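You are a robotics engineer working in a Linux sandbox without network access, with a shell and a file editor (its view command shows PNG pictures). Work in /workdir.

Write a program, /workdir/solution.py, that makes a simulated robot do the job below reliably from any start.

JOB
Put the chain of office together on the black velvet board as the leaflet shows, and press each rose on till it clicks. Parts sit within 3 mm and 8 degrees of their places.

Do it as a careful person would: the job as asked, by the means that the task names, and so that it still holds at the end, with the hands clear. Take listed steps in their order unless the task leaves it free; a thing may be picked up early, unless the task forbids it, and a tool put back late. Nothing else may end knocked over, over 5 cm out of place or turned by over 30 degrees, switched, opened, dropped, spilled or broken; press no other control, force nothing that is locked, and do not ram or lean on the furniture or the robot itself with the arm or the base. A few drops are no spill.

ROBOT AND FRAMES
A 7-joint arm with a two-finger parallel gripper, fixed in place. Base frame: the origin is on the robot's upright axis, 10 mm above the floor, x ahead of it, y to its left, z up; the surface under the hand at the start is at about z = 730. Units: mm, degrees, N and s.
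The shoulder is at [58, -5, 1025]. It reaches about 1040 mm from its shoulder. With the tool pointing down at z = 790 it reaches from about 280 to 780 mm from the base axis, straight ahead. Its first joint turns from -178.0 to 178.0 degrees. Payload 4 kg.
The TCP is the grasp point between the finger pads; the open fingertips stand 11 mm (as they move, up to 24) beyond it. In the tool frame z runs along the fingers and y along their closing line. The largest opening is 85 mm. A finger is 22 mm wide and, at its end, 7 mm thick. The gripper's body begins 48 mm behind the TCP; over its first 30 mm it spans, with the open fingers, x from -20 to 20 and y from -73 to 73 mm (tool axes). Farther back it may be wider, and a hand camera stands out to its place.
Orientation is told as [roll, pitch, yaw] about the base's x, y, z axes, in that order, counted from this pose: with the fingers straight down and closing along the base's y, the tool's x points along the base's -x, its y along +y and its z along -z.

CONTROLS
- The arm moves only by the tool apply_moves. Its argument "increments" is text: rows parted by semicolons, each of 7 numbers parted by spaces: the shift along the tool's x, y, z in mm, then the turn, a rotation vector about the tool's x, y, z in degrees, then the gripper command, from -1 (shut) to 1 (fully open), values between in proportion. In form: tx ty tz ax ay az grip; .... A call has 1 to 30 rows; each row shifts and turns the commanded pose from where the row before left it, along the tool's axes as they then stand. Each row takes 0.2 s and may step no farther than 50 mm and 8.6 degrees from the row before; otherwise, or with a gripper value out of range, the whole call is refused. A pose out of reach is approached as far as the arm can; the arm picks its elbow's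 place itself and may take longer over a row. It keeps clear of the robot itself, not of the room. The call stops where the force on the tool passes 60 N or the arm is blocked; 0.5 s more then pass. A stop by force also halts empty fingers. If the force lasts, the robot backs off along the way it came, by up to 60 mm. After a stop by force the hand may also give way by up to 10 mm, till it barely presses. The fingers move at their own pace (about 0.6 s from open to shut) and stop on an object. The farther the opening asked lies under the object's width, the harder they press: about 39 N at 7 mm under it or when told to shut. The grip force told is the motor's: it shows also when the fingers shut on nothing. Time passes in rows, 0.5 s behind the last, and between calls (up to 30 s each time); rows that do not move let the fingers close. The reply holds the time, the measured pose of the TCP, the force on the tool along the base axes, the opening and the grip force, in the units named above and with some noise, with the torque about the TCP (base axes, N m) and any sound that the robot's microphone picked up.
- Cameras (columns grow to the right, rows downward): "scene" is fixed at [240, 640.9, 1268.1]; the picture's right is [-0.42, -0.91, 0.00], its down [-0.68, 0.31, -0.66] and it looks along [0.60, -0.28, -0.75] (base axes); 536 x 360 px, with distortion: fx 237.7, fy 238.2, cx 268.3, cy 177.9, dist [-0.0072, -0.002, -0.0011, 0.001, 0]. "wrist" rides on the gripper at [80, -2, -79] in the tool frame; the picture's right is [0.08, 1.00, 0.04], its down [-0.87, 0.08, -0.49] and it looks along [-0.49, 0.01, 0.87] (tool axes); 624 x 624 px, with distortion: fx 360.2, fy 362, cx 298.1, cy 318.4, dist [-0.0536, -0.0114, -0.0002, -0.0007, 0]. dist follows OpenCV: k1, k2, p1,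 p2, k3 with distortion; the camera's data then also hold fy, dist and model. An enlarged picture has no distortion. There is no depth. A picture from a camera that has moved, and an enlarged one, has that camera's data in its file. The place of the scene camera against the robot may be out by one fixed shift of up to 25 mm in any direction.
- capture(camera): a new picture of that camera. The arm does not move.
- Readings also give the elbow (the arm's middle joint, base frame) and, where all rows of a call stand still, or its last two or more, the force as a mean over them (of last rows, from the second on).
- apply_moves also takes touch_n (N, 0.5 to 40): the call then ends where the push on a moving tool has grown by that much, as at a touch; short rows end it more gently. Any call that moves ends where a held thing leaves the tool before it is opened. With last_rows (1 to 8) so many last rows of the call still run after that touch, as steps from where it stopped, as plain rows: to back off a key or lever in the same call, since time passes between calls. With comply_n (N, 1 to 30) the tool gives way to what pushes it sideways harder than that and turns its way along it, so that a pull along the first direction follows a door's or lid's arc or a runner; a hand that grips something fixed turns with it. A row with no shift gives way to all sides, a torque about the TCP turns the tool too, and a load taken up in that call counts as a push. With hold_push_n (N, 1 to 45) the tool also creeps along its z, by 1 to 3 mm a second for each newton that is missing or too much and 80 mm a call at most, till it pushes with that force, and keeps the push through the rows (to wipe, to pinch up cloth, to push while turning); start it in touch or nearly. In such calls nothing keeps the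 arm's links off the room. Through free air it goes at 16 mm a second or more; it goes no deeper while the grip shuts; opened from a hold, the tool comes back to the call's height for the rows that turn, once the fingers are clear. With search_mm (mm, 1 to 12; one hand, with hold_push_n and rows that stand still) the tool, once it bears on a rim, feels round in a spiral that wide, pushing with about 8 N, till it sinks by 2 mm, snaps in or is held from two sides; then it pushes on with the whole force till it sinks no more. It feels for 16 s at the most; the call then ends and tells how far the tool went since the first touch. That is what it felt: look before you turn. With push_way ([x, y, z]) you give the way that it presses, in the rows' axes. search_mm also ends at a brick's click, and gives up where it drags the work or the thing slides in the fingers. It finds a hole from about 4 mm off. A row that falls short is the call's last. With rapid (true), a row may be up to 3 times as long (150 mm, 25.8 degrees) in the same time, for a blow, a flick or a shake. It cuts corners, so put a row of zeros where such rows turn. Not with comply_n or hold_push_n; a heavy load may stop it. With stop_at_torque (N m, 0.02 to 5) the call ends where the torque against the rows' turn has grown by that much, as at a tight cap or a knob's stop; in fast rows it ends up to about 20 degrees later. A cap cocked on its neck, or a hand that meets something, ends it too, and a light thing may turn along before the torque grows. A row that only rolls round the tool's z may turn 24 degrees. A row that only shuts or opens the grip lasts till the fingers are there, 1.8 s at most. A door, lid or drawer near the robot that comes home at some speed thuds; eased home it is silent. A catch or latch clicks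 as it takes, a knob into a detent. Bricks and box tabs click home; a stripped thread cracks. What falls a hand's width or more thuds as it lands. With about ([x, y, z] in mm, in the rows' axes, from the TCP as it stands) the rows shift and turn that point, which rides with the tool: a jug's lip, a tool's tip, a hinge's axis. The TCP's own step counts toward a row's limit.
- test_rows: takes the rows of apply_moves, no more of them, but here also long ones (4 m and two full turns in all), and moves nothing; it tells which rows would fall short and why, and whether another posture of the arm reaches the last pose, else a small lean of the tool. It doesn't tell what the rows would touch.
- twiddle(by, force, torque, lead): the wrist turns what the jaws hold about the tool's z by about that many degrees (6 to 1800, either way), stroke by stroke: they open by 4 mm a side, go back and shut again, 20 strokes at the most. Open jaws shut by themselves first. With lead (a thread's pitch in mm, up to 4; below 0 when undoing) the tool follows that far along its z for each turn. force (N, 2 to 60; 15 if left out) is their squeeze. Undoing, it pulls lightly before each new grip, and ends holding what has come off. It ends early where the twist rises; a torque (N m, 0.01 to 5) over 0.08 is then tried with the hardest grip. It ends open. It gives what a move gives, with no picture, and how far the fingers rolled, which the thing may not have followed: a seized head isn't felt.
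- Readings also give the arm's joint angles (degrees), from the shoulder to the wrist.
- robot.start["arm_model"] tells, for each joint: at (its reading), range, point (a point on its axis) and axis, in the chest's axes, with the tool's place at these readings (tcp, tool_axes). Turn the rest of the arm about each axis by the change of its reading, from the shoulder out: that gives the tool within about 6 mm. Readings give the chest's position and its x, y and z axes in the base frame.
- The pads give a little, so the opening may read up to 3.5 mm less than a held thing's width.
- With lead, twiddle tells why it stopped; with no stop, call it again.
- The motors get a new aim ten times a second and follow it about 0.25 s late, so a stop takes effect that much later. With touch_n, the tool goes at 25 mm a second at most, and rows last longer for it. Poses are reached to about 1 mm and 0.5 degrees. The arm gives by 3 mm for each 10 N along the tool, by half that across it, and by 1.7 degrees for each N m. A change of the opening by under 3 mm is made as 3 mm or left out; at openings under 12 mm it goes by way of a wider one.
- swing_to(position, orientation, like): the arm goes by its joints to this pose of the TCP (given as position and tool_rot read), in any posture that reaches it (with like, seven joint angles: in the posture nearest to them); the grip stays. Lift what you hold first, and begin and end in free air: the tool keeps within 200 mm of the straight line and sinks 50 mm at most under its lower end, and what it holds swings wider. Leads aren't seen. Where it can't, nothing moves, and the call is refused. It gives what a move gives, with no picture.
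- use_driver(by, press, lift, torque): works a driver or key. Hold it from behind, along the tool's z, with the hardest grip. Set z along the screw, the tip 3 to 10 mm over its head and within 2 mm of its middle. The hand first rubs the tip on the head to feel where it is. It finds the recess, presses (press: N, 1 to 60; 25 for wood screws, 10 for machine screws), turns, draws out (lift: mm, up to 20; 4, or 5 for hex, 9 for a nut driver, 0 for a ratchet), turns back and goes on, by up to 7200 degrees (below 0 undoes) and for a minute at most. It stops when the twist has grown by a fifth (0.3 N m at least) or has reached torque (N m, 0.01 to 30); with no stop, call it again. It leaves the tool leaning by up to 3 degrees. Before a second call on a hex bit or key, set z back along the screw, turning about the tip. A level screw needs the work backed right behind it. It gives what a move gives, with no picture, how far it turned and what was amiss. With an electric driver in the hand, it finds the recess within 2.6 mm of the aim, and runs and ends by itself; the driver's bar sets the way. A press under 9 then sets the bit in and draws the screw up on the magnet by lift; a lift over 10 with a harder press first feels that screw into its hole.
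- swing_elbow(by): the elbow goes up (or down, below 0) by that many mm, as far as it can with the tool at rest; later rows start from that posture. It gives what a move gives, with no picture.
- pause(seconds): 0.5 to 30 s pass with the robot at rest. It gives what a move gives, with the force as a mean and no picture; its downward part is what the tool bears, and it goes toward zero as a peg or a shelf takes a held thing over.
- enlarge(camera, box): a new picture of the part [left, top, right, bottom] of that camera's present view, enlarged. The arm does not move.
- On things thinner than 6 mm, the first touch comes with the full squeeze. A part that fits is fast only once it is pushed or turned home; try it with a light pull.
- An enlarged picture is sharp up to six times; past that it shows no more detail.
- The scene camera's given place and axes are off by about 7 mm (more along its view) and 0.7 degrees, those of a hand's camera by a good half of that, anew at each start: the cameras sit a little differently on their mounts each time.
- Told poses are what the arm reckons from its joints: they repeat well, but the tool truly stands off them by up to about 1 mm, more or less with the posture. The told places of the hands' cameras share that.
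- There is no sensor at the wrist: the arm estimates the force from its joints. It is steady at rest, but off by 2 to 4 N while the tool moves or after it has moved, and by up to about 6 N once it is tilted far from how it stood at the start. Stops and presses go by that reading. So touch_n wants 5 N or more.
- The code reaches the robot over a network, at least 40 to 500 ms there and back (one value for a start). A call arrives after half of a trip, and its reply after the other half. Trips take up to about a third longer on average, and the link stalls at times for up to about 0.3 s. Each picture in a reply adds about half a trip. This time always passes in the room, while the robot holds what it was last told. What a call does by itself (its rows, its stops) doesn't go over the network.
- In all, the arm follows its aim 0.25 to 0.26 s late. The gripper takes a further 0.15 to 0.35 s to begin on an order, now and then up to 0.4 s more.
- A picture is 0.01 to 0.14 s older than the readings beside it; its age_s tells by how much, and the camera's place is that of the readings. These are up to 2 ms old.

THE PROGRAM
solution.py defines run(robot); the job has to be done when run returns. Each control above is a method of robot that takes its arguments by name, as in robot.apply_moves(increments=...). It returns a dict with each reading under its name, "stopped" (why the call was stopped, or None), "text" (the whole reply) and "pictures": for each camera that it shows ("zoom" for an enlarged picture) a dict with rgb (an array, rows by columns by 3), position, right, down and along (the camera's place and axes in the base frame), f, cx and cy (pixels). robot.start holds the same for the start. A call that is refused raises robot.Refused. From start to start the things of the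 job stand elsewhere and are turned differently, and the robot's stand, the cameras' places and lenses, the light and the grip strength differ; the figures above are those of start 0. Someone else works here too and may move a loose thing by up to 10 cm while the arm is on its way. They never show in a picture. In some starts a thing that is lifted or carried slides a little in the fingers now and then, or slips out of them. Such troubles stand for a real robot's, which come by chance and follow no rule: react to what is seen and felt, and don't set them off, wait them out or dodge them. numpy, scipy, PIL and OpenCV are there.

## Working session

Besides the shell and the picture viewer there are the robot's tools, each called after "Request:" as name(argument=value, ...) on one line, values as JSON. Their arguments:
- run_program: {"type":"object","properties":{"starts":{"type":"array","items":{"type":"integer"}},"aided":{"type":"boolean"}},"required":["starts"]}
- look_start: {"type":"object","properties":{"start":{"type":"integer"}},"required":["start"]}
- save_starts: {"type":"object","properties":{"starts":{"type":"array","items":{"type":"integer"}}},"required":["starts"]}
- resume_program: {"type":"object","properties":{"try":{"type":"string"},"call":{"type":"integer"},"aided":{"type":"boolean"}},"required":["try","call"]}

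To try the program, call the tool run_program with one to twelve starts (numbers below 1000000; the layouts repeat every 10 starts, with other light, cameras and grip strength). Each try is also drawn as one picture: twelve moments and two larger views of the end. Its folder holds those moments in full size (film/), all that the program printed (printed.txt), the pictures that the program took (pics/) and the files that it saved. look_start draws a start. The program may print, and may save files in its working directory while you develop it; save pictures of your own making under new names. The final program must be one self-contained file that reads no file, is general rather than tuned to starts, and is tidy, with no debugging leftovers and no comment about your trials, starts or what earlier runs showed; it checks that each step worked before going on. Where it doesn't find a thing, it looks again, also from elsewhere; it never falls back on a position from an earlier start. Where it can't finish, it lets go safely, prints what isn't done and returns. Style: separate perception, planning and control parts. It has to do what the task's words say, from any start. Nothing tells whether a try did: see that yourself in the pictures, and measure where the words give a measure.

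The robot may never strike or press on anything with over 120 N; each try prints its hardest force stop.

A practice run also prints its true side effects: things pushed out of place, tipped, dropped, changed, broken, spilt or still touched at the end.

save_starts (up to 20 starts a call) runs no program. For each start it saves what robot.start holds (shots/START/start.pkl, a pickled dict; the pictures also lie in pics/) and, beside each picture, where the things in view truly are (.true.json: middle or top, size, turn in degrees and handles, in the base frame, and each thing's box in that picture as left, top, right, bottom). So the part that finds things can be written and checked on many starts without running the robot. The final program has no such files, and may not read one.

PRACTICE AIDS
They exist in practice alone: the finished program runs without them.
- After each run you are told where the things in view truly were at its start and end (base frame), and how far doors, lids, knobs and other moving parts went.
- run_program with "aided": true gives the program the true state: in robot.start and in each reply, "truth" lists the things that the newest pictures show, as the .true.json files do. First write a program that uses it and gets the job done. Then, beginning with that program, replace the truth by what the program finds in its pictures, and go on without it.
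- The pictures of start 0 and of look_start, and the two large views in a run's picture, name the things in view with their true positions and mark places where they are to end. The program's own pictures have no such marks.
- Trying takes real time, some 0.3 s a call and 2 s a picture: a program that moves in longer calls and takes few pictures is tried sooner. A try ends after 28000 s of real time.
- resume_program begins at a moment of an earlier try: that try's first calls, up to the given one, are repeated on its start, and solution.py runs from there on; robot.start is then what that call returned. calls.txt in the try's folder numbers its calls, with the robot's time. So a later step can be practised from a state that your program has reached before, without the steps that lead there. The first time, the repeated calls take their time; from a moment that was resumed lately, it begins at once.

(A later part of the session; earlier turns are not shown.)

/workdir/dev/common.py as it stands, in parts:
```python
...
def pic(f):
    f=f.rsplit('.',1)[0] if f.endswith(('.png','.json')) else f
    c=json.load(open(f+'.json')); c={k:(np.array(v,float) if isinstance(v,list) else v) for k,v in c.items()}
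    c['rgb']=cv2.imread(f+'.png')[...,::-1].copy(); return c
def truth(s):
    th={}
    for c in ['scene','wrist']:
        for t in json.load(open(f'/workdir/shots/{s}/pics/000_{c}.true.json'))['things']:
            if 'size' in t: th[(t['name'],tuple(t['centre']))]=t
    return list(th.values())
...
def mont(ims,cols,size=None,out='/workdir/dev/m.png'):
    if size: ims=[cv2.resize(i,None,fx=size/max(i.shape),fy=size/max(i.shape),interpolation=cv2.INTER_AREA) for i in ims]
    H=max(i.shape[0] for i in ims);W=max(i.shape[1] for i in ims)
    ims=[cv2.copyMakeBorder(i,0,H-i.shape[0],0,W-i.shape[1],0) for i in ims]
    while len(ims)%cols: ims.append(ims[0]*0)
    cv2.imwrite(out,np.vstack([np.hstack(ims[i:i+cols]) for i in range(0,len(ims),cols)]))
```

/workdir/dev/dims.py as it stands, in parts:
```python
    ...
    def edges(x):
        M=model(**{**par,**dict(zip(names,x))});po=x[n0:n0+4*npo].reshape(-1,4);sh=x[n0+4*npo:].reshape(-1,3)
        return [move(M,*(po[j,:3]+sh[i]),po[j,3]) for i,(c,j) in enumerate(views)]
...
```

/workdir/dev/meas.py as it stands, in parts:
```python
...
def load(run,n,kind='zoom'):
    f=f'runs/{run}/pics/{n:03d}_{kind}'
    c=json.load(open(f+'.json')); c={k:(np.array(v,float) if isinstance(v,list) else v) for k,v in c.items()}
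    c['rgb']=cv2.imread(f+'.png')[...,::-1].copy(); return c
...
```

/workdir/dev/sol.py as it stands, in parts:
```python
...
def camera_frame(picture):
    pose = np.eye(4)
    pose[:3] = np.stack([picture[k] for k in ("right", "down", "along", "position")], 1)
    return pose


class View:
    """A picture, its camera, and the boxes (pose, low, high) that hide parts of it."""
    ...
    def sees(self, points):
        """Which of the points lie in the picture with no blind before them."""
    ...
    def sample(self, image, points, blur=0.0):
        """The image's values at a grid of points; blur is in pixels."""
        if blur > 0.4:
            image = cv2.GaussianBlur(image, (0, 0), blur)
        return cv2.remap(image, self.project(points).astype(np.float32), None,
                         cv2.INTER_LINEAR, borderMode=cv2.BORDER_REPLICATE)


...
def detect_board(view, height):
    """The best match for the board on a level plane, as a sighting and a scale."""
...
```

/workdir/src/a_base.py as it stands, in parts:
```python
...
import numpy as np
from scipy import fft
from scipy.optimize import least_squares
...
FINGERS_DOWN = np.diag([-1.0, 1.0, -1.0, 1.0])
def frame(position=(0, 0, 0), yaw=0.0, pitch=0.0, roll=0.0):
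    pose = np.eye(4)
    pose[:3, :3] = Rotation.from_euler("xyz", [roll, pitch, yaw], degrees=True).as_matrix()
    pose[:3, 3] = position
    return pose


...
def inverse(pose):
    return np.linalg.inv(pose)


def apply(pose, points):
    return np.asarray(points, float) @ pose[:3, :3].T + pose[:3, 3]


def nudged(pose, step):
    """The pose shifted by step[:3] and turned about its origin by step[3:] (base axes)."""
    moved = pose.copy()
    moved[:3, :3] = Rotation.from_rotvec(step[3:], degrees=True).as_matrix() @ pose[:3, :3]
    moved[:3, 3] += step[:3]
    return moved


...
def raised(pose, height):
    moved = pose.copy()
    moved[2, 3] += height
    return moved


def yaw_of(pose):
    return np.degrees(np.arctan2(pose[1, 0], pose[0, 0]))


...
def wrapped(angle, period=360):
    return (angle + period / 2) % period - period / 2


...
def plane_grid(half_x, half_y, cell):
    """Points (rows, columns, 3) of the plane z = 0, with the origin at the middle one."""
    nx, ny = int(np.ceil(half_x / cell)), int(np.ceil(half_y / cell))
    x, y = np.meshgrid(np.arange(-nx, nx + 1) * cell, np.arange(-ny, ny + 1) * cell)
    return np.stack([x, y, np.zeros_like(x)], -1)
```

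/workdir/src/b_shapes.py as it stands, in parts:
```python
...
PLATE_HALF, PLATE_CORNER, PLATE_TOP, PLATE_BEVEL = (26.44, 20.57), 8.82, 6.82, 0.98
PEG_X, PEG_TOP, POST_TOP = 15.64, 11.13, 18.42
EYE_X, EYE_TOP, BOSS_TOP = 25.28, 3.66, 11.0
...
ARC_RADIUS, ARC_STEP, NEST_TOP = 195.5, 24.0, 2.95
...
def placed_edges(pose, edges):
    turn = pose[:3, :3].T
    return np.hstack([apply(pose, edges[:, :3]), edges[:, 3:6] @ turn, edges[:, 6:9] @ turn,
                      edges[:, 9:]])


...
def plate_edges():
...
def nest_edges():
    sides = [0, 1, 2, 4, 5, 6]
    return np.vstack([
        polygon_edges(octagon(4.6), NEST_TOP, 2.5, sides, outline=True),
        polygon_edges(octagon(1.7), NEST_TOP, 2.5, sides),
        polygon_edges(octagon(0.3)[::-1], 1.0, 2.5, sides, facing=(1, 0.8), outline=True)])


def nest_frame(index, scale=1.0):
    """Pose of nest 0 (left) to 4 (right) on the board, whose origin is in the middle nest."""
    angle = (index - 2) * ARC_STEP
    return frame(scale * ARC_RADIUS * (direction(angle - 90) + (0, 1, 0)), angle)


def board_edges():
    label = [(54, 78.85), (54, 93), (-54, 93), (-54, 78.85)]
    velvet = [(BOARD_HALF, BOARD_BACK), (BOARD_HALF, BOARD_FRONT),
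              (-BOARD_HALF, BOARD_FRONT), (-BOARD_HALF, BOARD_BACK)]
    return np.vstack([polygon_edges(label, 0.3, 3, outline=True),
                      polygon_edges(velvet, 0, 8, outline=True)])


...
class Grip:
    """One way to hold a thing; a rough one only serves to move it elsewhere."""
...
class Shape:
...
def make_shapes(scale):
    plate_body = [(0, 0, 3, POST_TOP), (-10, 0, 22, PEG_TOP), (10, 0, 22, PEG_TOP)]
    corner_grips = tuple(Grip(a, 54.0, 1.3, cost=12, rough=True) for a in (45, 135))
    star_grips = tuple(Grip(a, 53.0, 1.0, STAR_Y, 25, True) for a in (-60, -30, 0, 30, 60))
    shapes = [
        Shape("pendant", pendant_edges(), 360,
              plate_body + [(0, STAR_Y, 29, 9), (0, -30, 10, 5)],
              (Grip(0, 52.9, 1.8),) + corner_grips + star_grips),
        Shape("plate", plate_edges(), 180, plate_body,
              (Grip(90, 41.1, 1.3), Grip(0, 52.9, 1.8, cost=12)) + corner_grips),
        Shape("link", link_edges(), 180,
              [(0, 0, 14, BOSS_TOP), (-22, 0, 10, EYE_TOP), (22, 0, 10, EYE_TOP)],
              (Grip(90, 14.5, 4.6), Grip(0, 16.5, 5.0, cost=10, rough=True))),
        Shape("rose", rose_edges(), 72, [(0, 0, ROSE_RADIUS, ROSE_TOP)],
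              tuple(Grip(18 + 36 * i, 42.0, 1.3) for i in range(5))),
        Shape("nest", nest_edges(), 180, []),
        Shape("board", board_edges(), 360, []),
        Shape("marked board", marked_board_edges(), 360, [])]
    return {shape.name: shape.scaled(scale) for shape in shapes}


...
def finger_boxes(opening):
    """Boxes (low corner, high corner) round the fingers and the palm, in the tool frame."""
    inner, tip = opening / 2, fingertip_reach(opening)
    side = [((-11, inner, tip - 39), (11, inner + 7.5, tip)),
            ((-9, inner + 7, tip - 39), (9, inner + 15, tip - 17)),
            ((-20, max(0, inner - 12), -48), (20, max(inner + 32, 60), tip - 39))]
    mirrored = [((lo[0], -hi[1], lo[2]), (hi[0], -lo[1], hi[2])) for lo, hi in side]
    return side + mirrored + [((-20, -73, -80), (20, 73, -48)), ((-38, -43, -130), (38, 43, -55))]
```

View /workdir/dev/m.png

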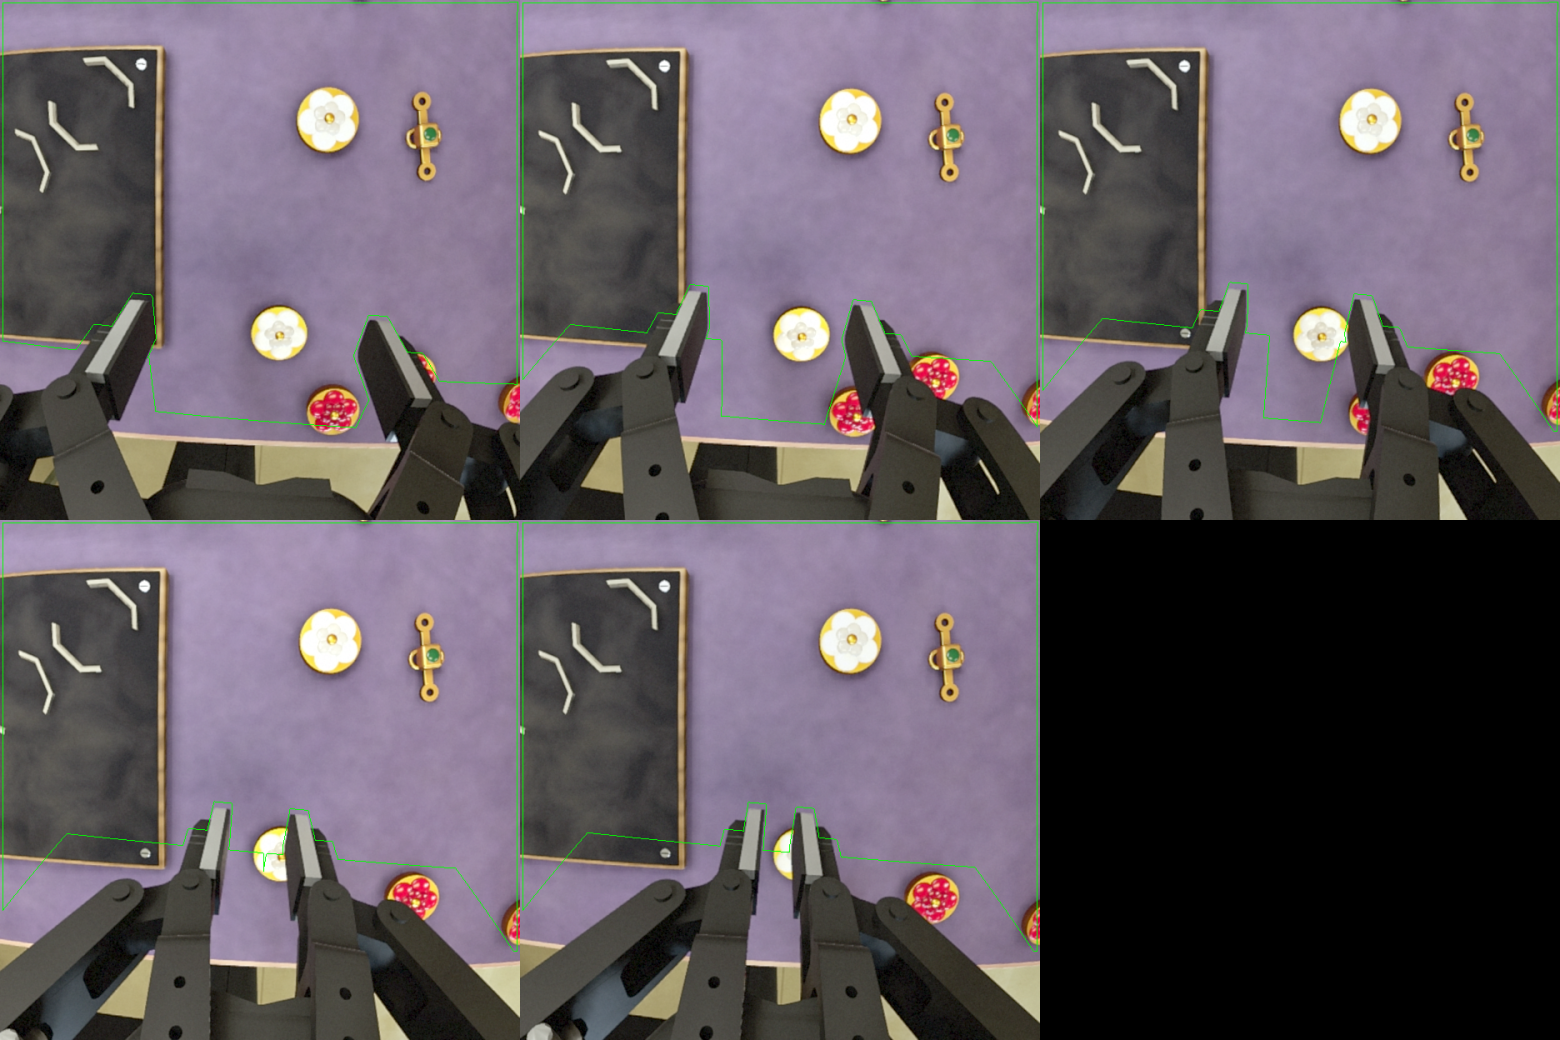

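```bash
cd /workdir && python - <<'EOF'
import re
p='src/b_shapes.py';s=open(p).read()
s=s.replace("((-20, max(0, inner - 12), -48), (20, max(inner + 32, 60), tip - 39))]","((-20, inner, -48), (20, max(inner + 32, 55), tip - 43))]")
s=s.replace('''def board_edges():''','''def link_frame(index, scale=1.0):
    """Pose of the link that joins the plates in the nests index and index + 1."""
    left = apply(nest_frame(index), (PEG_X, 0, PLATE_TOP))
    right = apply(nest_frame(index + 1), (-PEG_X, 0, PLATE_TOP))
    return frame(scale * (left + right) / 2, (index - 1.5) * ARC_STEP)


def rose_frame(index, scale=1.0):
    return raised(nest_frame(index, scale), scale * PEG_TOP)


def seat_edges(seat, nests):
    """Edges of the plates in these nests, in the frame of what is to sit on them."""
    return np.vstack([placed_edges(inverse(seat) @ nest_frame(i), plate_edges()) for i in nests])


def board_edges():''')
s=s.replace('''        Shape("nest", nest_edges(), 180, []),
''','''        Shape("nest", nest_edges(), 180, []),
        Shape("pegs", seat_edges(link_frame(0), (0, 1)), 360, []),
        Shape("post", seat_edges(rose_frame(0), (0,)), 180, []),
''')
s=s.replace("[(0, 0, 14, BOSS_TOP), (-22, 0, 10, EYE_TOP), (22, 0, 10, EYE_TOP)],\n              (Grip(90, 14.5, 4.6), Grip(0, 16.5, 5.0, cost=10, rough=True))),",
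"[(0, 0, 10, BOSS_TOP), (0, 0, 14, EYE_TOP),\n               (-22, 0, 10, EYE_TOP), (22, 0, 10, EYE_TOP)],\n              (Grip(90, 14.5, 4.6), Grip(0, 16.5, 5.0, cost=10, rough=True))),")
s+='''
CAMERA_BOXES = [((30, -25, -110), (102, 25, -58)), ((30, -47, -160), (108, 47, -110))]
WRIST_BOX = ((-45, -45, -350), (45, 45, -130))

'''
open(p,'w').write(s)
EOF
cat > src/d_mapping.py <<'EOF'
def calibrate(sightings, shape, board_height=None):
    """Reconcile (view, pose) sightings of the board, and its height as felt.

    Gives the camera's error on its mount, the board's pose and its size against the shape's.
    """
    samples = []
    for view, pose in sightings:
        points = shape.edges[view.sees(apply(pose, shape.edges[:, :3])), :3]
        samples.append((view.told, points, apply(inverse(view.pose) @ pose, points)))

    def unpack(values):
        return nudged(np.eye(4), values[:6]), frame(values[6:9], values[9]), values[10]

    def misses(values):
        error, board, size = unpack(values)
        rows = [values[:6] / (4, 4, 4, 0.5, 0.5, 0.5), [(size - 1) / 0.05]]
        if board_height is not None:
            rows.append([(board[2, 3] - board_height) / 0.1])
        for told, points, seen in samples:
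            local = apply(inverse(told @ error) @ board, size * points)
            across = local[:, :2] - seen[:, :2] * local[:, 2:] / seen[:, 2:]
            rows.append(across.ravel() / (0.2 * np.sqrt(len(points))))
        return np.concatenate(rows)

    last = sightings[-1][1]
    return unpack(least_squares(misses, [*np.zeros(6), *last[:3, 3], yaw_of(last), 1.0],
                                x_scale="jac").x)


def find_leaflet(view, table):
    """The leaflet's foot behind the board: a pose with y to its back, and its half length."""
    plane, cell = table @ frame((0, 260, 0)), 2.0
    grid = plane_grid(520, 220, cell)
    points = apply(plane, grid)
    paleness = np.sqrt(view.sample(view.rgb, points, 1.0).min(-1)) * view.sees(points)
    _, page = cv2.threshold((15 * paleness).astype(np.uint8), 0, 1, cv2.THRESH_OTSU)
    page = cv2.morphologyEx(page, cv2.MORPH_CLOSE, np.ones((3, 3)))
    page = ndimage.binary_fill_holes(page).astype(np.uint8)
    page = cv2.morphologyEx(page, cv2.MORPH_OPEN, np.ones((5, 31)))
    outlines = cv2.findContours(page, cv2.RETR_EXTERNAL, cv2.CHAIN_APPROX_NONE)[0]
    if not outlines:
        return None
    columns, rows = max(outlines, key=cv2.contourArea)[:, 0].T
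    rim = grid[rows, columns]
    best = None
    for turn in np.arange(-35, 35, 0.5):
        local = apply(frame(yaw=-turn), rim)
        front = np.percentile(local[:, 1], 12)
        on_foot = local[np.abs(local[:, 1] - front) < 3, 0]
        if best is None or len(on_foot) > len(best[2]):
            best = turn, front, on_foot
    turn, front, on_foot = best
    if len(on_foot) * cell < 200:
        return None
    middle = (on_foot.min() + on_foot.max()) / 2
    return plane @ frame(yaw=turn) @ frame((middle, front, 0)), np.ptp(on_foot) / 2


def map_table(views, table):
    """The cloth's rectangle as a pose and half sizes, and circles round bulky things on it."""
    cell = 4.0
    grid = plane_grid(900, 600, cell)
    points = apply(table, grid)
    x, y = np.abs(grid[..., 0]), np.abs(grid[..., 1])
    beside_board = (x > 240) & (x < 400) & (y < 100)
    cloth = np.zeros(x.shape, np.uint8)
    for view in views:
        seen = view.sees(points)
        if (seen & beside_board).sum() < 200:
            continue
        colour = np.log(view.sample(view.rgb, points, 1.2) + 10)
        change = colour - np.median(colour[seen & beside_board], axis=0)
        shade = change.mean(-1)
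        tint = np.linalg.norm(change - shade[..., None], axis=-1)
        cloth |= seen & (tint < 0.11) & (shade > -0.8) & (shade < 0.45)
    cloth = cv2.morphologyEx(cloth, cv2.MORPH_OPEN, np.ones((3, 3)))
    _, labels = cv2.connectedComponents(cloth)
    cloth = np.isin(labels, labels[beside_board & (labels > 0)])
    centre, size, turn = cv2.minAreaRect(grid[cloth][:, :2].astype(np.float32))
    half = np.array(size if abs(wrapped(turn, 180)) < 45 else size[::-1]) / 2
    outline = frame((*centre, 0), wrapped(turn, 90))

    inside = (np.abs(apply(inverse(outline), grid)[..., :2]) < half - 8).all(-1)
    other = cv2.morphologyEx((inside & ~cloth).astype(np.uint8), cv2.MORPH_OPEN,
                             cv2.getStructuringElement(cv2.MORPH_ELLIPSE, (11, 11)))
    circles = []
    for blob in cv2.findContours(other, cv2.RETR_EXTERNAL, cv2.CHAIN_APPROX_NONE)[0]:
        spots = points[blob[:, 0, 1], blob[:, 0, 0], :2].astype(np.float32)
        middle, radius = cv2.minEnclosingCircle(spots)
        if radius < 110:
            circles.append((*middle, radius))
    return table @ outline, half, circles


EOF
sed -i 's/^from scipy import fft$/from scipy import fft, ndimage/' src/a_base.py
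cat > dev/t3.py <<'EOF'
from common import *
ims=[]
for s in (10,1,2,3,4,5,6,7,8,9):
    T=truth(s);z=T[0]['foot_top_z'][0]
    st=pickle.load(open(f'shots/{s}/start.pkl','rb'));r=st['tool_rot'];mount=inverse(frame(st['position'],r[2],r[1],r[0])@FINGERS_DOWN)@camera_frame(st['pictures']['wrist'])
    V=[]
    for f in sorted(glob.glob(f'runs/007_start{s}/pics/*wrist.png'))[1:]:
        p=pic(f);tool=camera_frame(p)@inverse(mount);V.append(View(p,blinds=[(tool,np.array(a),np.array(b)) for a,b in finger_boxes(85)]))
    c=f'/tmp/b{s}.pkl'
    if not os.path.exists(c): pickle.dump([(lambda b,k:(b.pose,b.score,k))(*detect_board(v,z+11)) for v in V],open(c,'wb'))
    B=pickle.load(open(c,'rb'));i=int(np.argmax([b[1] for b in B]));table=raised(B[i][0],-11)
    t0=time.time();L=find_leaflet(V[i],table);o,h,C=map_table(V,table)
    lo=inverse(table)@o
    print(s,'table',lo[:2,3],round(yaw_of(lo),1),h,'leaflet',L and ((inverse(table)@L[0])[:2,3],round(yaw_of(inverse(table)@L[0]),1),round(L[1])),[round(c[2]) for c in C],round(time.time()-t0,1))
    g=plane_grid(760,480,3);P=apply(table,g);im=np.zeros(g.shape)
    for v in V+[V[i]]: im=np.where(v.sees(P)[...,None],v.sample(v.rgb,P,.7),im)
    im=im[...,::-1].astype(np.uint8).copy();px=lambda Q:((apply(inverse(table),Q)[...,:2]-g[0,0,:2])/3).round().astype(np.int32)
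    cv2.polylines(im,[px(apply(o,np.array([[1,1,0],[1,-1,0],[-1,-1,0],[-1,1,0]])*[*h,0]))],True,(0,255,0))
    if L: cv2.polylines(im,[px(apply(L[0],[[-L[1],60,0],[-L[1],0,0],[L[1],0,0],[L[1],60,0]]))],False,(0,0,255))
    for c in C: cv2.circle(im,tuple(px([c[0],c[1],z]).tolist()),int(c[2]/3),(255,255,0))
    ims.append(im[::-1][:260].copy())
mont(ims,3)
EOF
python dev/t3.py
```

```text
10 table [ 0.09 88.84] 0.7 [595.04 291.65] leaflet (array([ 0., 40.]), np.float64(-0.0), 520) [67, 27, 29, 29, 22, 30, 30, 28, 24] 0.5
1 table [ 0.31 89.06] 0.5 [586.24 293.55] leaflet (array([76., 40.]), np.float64(-0.0), 444) [53, 66, 28, 27, 27, 33, 35, 27, 32, 27] 0.5
2 table [-1.61 91.7 ] 0.8 [597.47 295.12] leaflet (array([56., 40.]), np.float64(-0.0), 464) [28, 30, 89, 24, 30, 25, 32, 27, 24, 32] 0.5
3 table [ 0.43 88.82] -0.4 [590.87 289.75] leaflet (array([ 0., 40.]), np.float64(-0.0), 520) [69, 30, 30, 27, 30, 30, 24, 25, 24, 40, 31] 0.5
4 table [-0. 88.] -0.0 [588. 288.] leaflet (array([ -2.01, 172.65]), np.float64(-0.5), 226) [69, 29, 31, 31, 27, 32, 25, 32, 24, 23, 28] 0.5
5 table [ 4. 90.] 0.0 [584. 294.] leaflet (array([-16.94, 141.73]), np.float64(1.5), 221) [71, 25, 27, 35, 32, 29, 28, 32, 61] 0.5
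6 table [-0. 84.] 0.0 [580. 284.] leaflet (array([25., 40.]), np.float64(0.0), 475) [64, 30, 24, 28, 24, 31, 25, 28, 26, 30, 28] 0.5
7 table [ 2. 88.] 0.0 [590. 296.] leaflet (array([ -1., 174.]), np.float64(0.0), 231) [54, 26, 25, 32, 26, 22, 32, 28, 26] 0.5
8 table [ 2. 88.] 0.0 [590. 292.] leaflet (array([77., 40.]), np.float64(0.0), 443) [81, 27, 22, 56, 23, 24, 28, 22, 28, 28] 0.5
9 table [-0.19 87.4 ] -0.4 [591.7  290.67] leaflet (array([23., 40.]), np.float64(-0.0), 497) [71, 30, 25, 26, 25, 30, 28, 30, 28, 28, 26, 29] 0.5
```

View /workdir/dev/m.png

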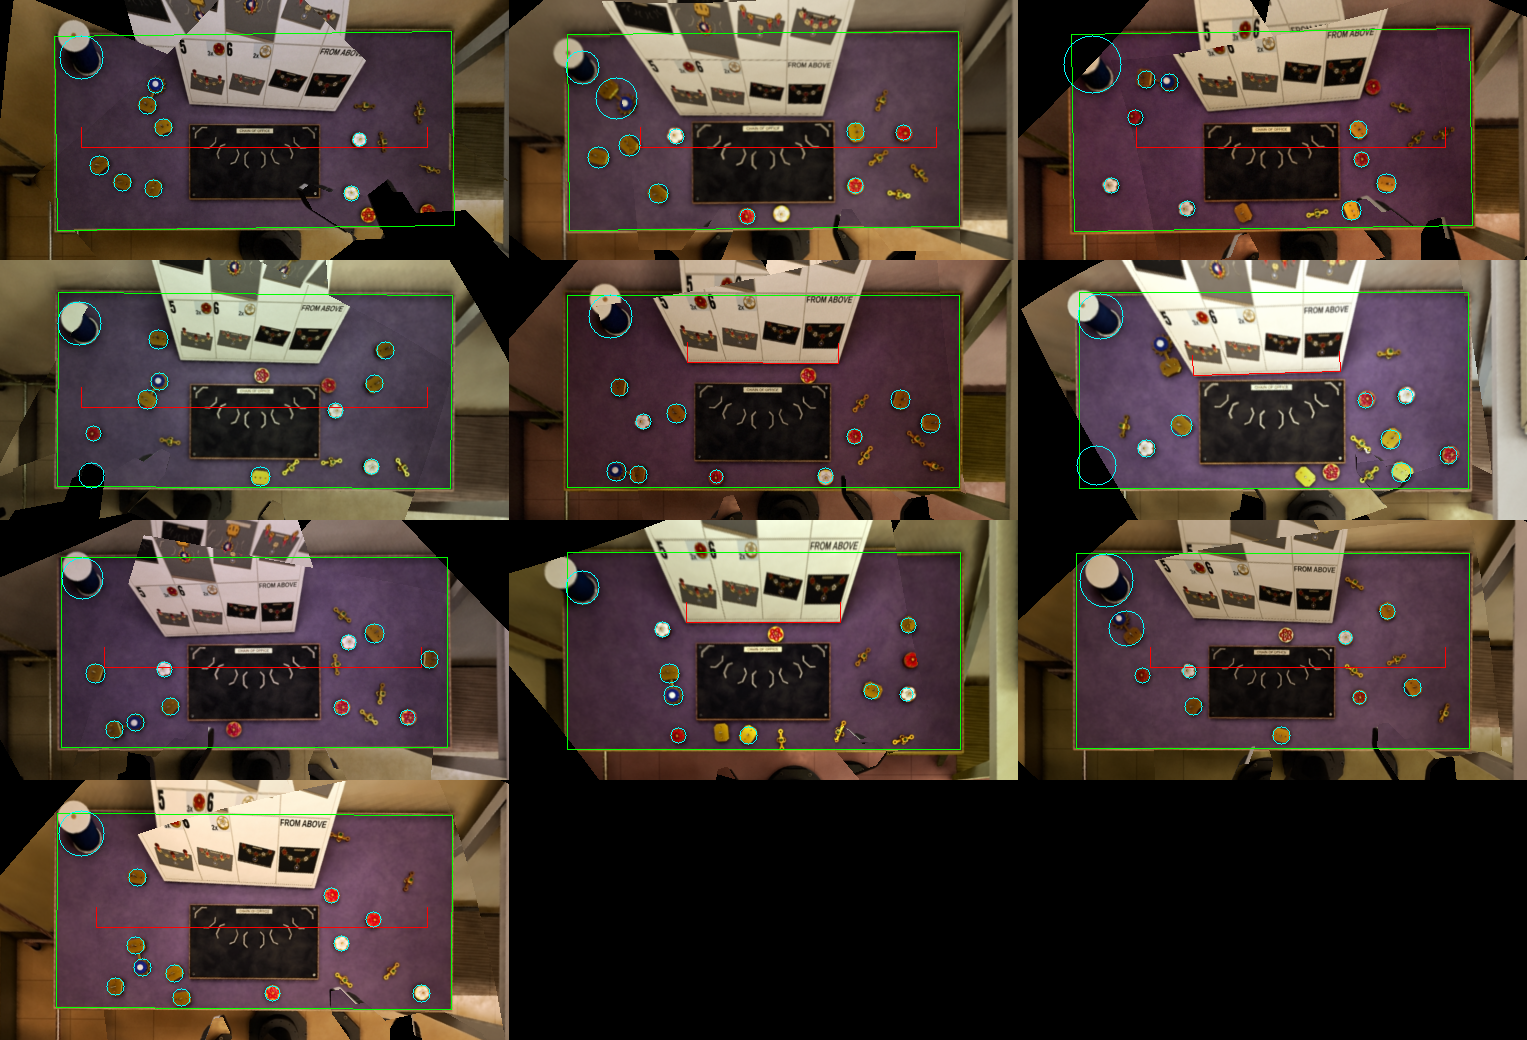

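```bash
cd /workdir && python - <<'EOF'
p='src/d_mapping.py';s=open(p).read()
a=s.index('def find_leaflet');b=s.index('def map_table')
s=s[:a]+'''def find_leaflet(view, table):
    """The leaflet's foot behind the board: a pose with y to its back, and its half length."""
    cell = 2.0
    grid = plane_grid(450, 150, cell) + (0, 230, 0)
    points = apply(table, grid)
    seen = view.sees(points)
    paleness = np.sqrt(view.sample(view.rgb, points, 0.8)[..., 1])
    page = seen & (paleness > np.percentile(paleness[seen], (35, 93)).mean())
    page = cv2.morphologyEx(page.astype(np.uint8), cv2.MORPH_CLOSE, np.ones((3, 3)))
    page = ndimage.binary_fill_holes(page).astype(np.uint8)
    page = cv2.morphologyEx(page, cv2.MORPH_OPEN, np.ones((5, 5)))
    outlines = cv2.findContours(page, cv2.RETR_EXTERNAL, cv2.CHAIN_APPROX_NONE)[0]
    if not outlines:
        return None
    columns, rows = max(outlines, key=cv2.contourArea)[:, 0].T
    rim = grid[rows, columns][rows < len(grid) - 1]

    def foot_at(turn):
        local = apply(frame(yaw=-turn), rim)
        return local[np.abs(local[:, 1] - np.sort(local[:, 1])[:100].max()) < 2.5]

    turn = max(np.arange(-35, 35, 0.5), key=lambda turn: len(foot_at(turn)))
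    foot = foot_at(turn)
    if len(foot) * cell < 250:
        return None
    middle = (foot.min(0) + foot.max(0)) / 2
    return table @ frame(yaw=turn) @ frame(middle), np.ptp(foot[:, 0]) / 2


'''+s[b:]
open(p,'w').write(s)
EOF
python dev/t3.py | cut -c1-130
```

```text
10 table [ 0.09 88.84] 0.7 [595.04 291.65] leaflet (array([ 23.94, 159.95]), np.float64(-3.0), 218) [67, 27, 29, 29, 22, 30, 30, 2
1 table [ 0.31 89.06] 0.5 [586.24 293.55] leaflet (array([-38.01, 136.98]), np.float64(-0.5), 214) [53, 66, 28, 27, 27, 33, 35, 27
2 table [-1.61 91.7 ] 0.8 [597.47 295.12] leaflet (array([ 33.04, 167.51]), np.float64(4.5), 228) [28, 30, 89, 24, 30, 25, 32, 27,
3 table [ 0.43 88.82] -0.4 [590.87 289.75] leaflet (array([-14.02, 178.08]), np.float64(-1.5), 208) [69, 30, 30, 27, 30, 30, 24, 2
4 table [-0. 88.] -0.0 [588. 288.] leaflet (array([ -2.01, 173.09]), np.float64(-0.5), 226) [69, 29, 31, 31, 27, 32, 25, 32, 24, 2
5 table [ 4. 90.] 0.0 [584. 294.] leaflet (array([-14.96, 142.74]), np.float64(2.0), 219) [71, 25, 27, 35, 32, 29, 28, 32, 61] 0.4
6 table [-0. 84.] 0.0 [580. 284.] leaflet (array([-74.97, 141.02]), np.float64(2.0), 195) [64, 30, 24, 28, 24, 31, 25, 28, 26, 30,
7 table [ 2. 88.] 0.0 [590. 296.] leaflet (array([ -3.02, 176.02]), np.float64(-0.5), 231) [54, 26, 25, 32, 26, 22, 32, 28, 26] 0.
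8 table [ 2. 88.] 0.0 [590. 292.] leaflet (array([-30.07, 181.31]), np.float64(-2.5), 208) [81, 27, 22, 56, 23, 24, 28, 22, 28, 28
9 table [-0.19 87.4 ] -0.4 [591.7  290.67] leaflet (array([-46.06, 168.89]), np.float64(-3.0), 226) [71, 30, 25, 26, 25, 30, 28, 3
```

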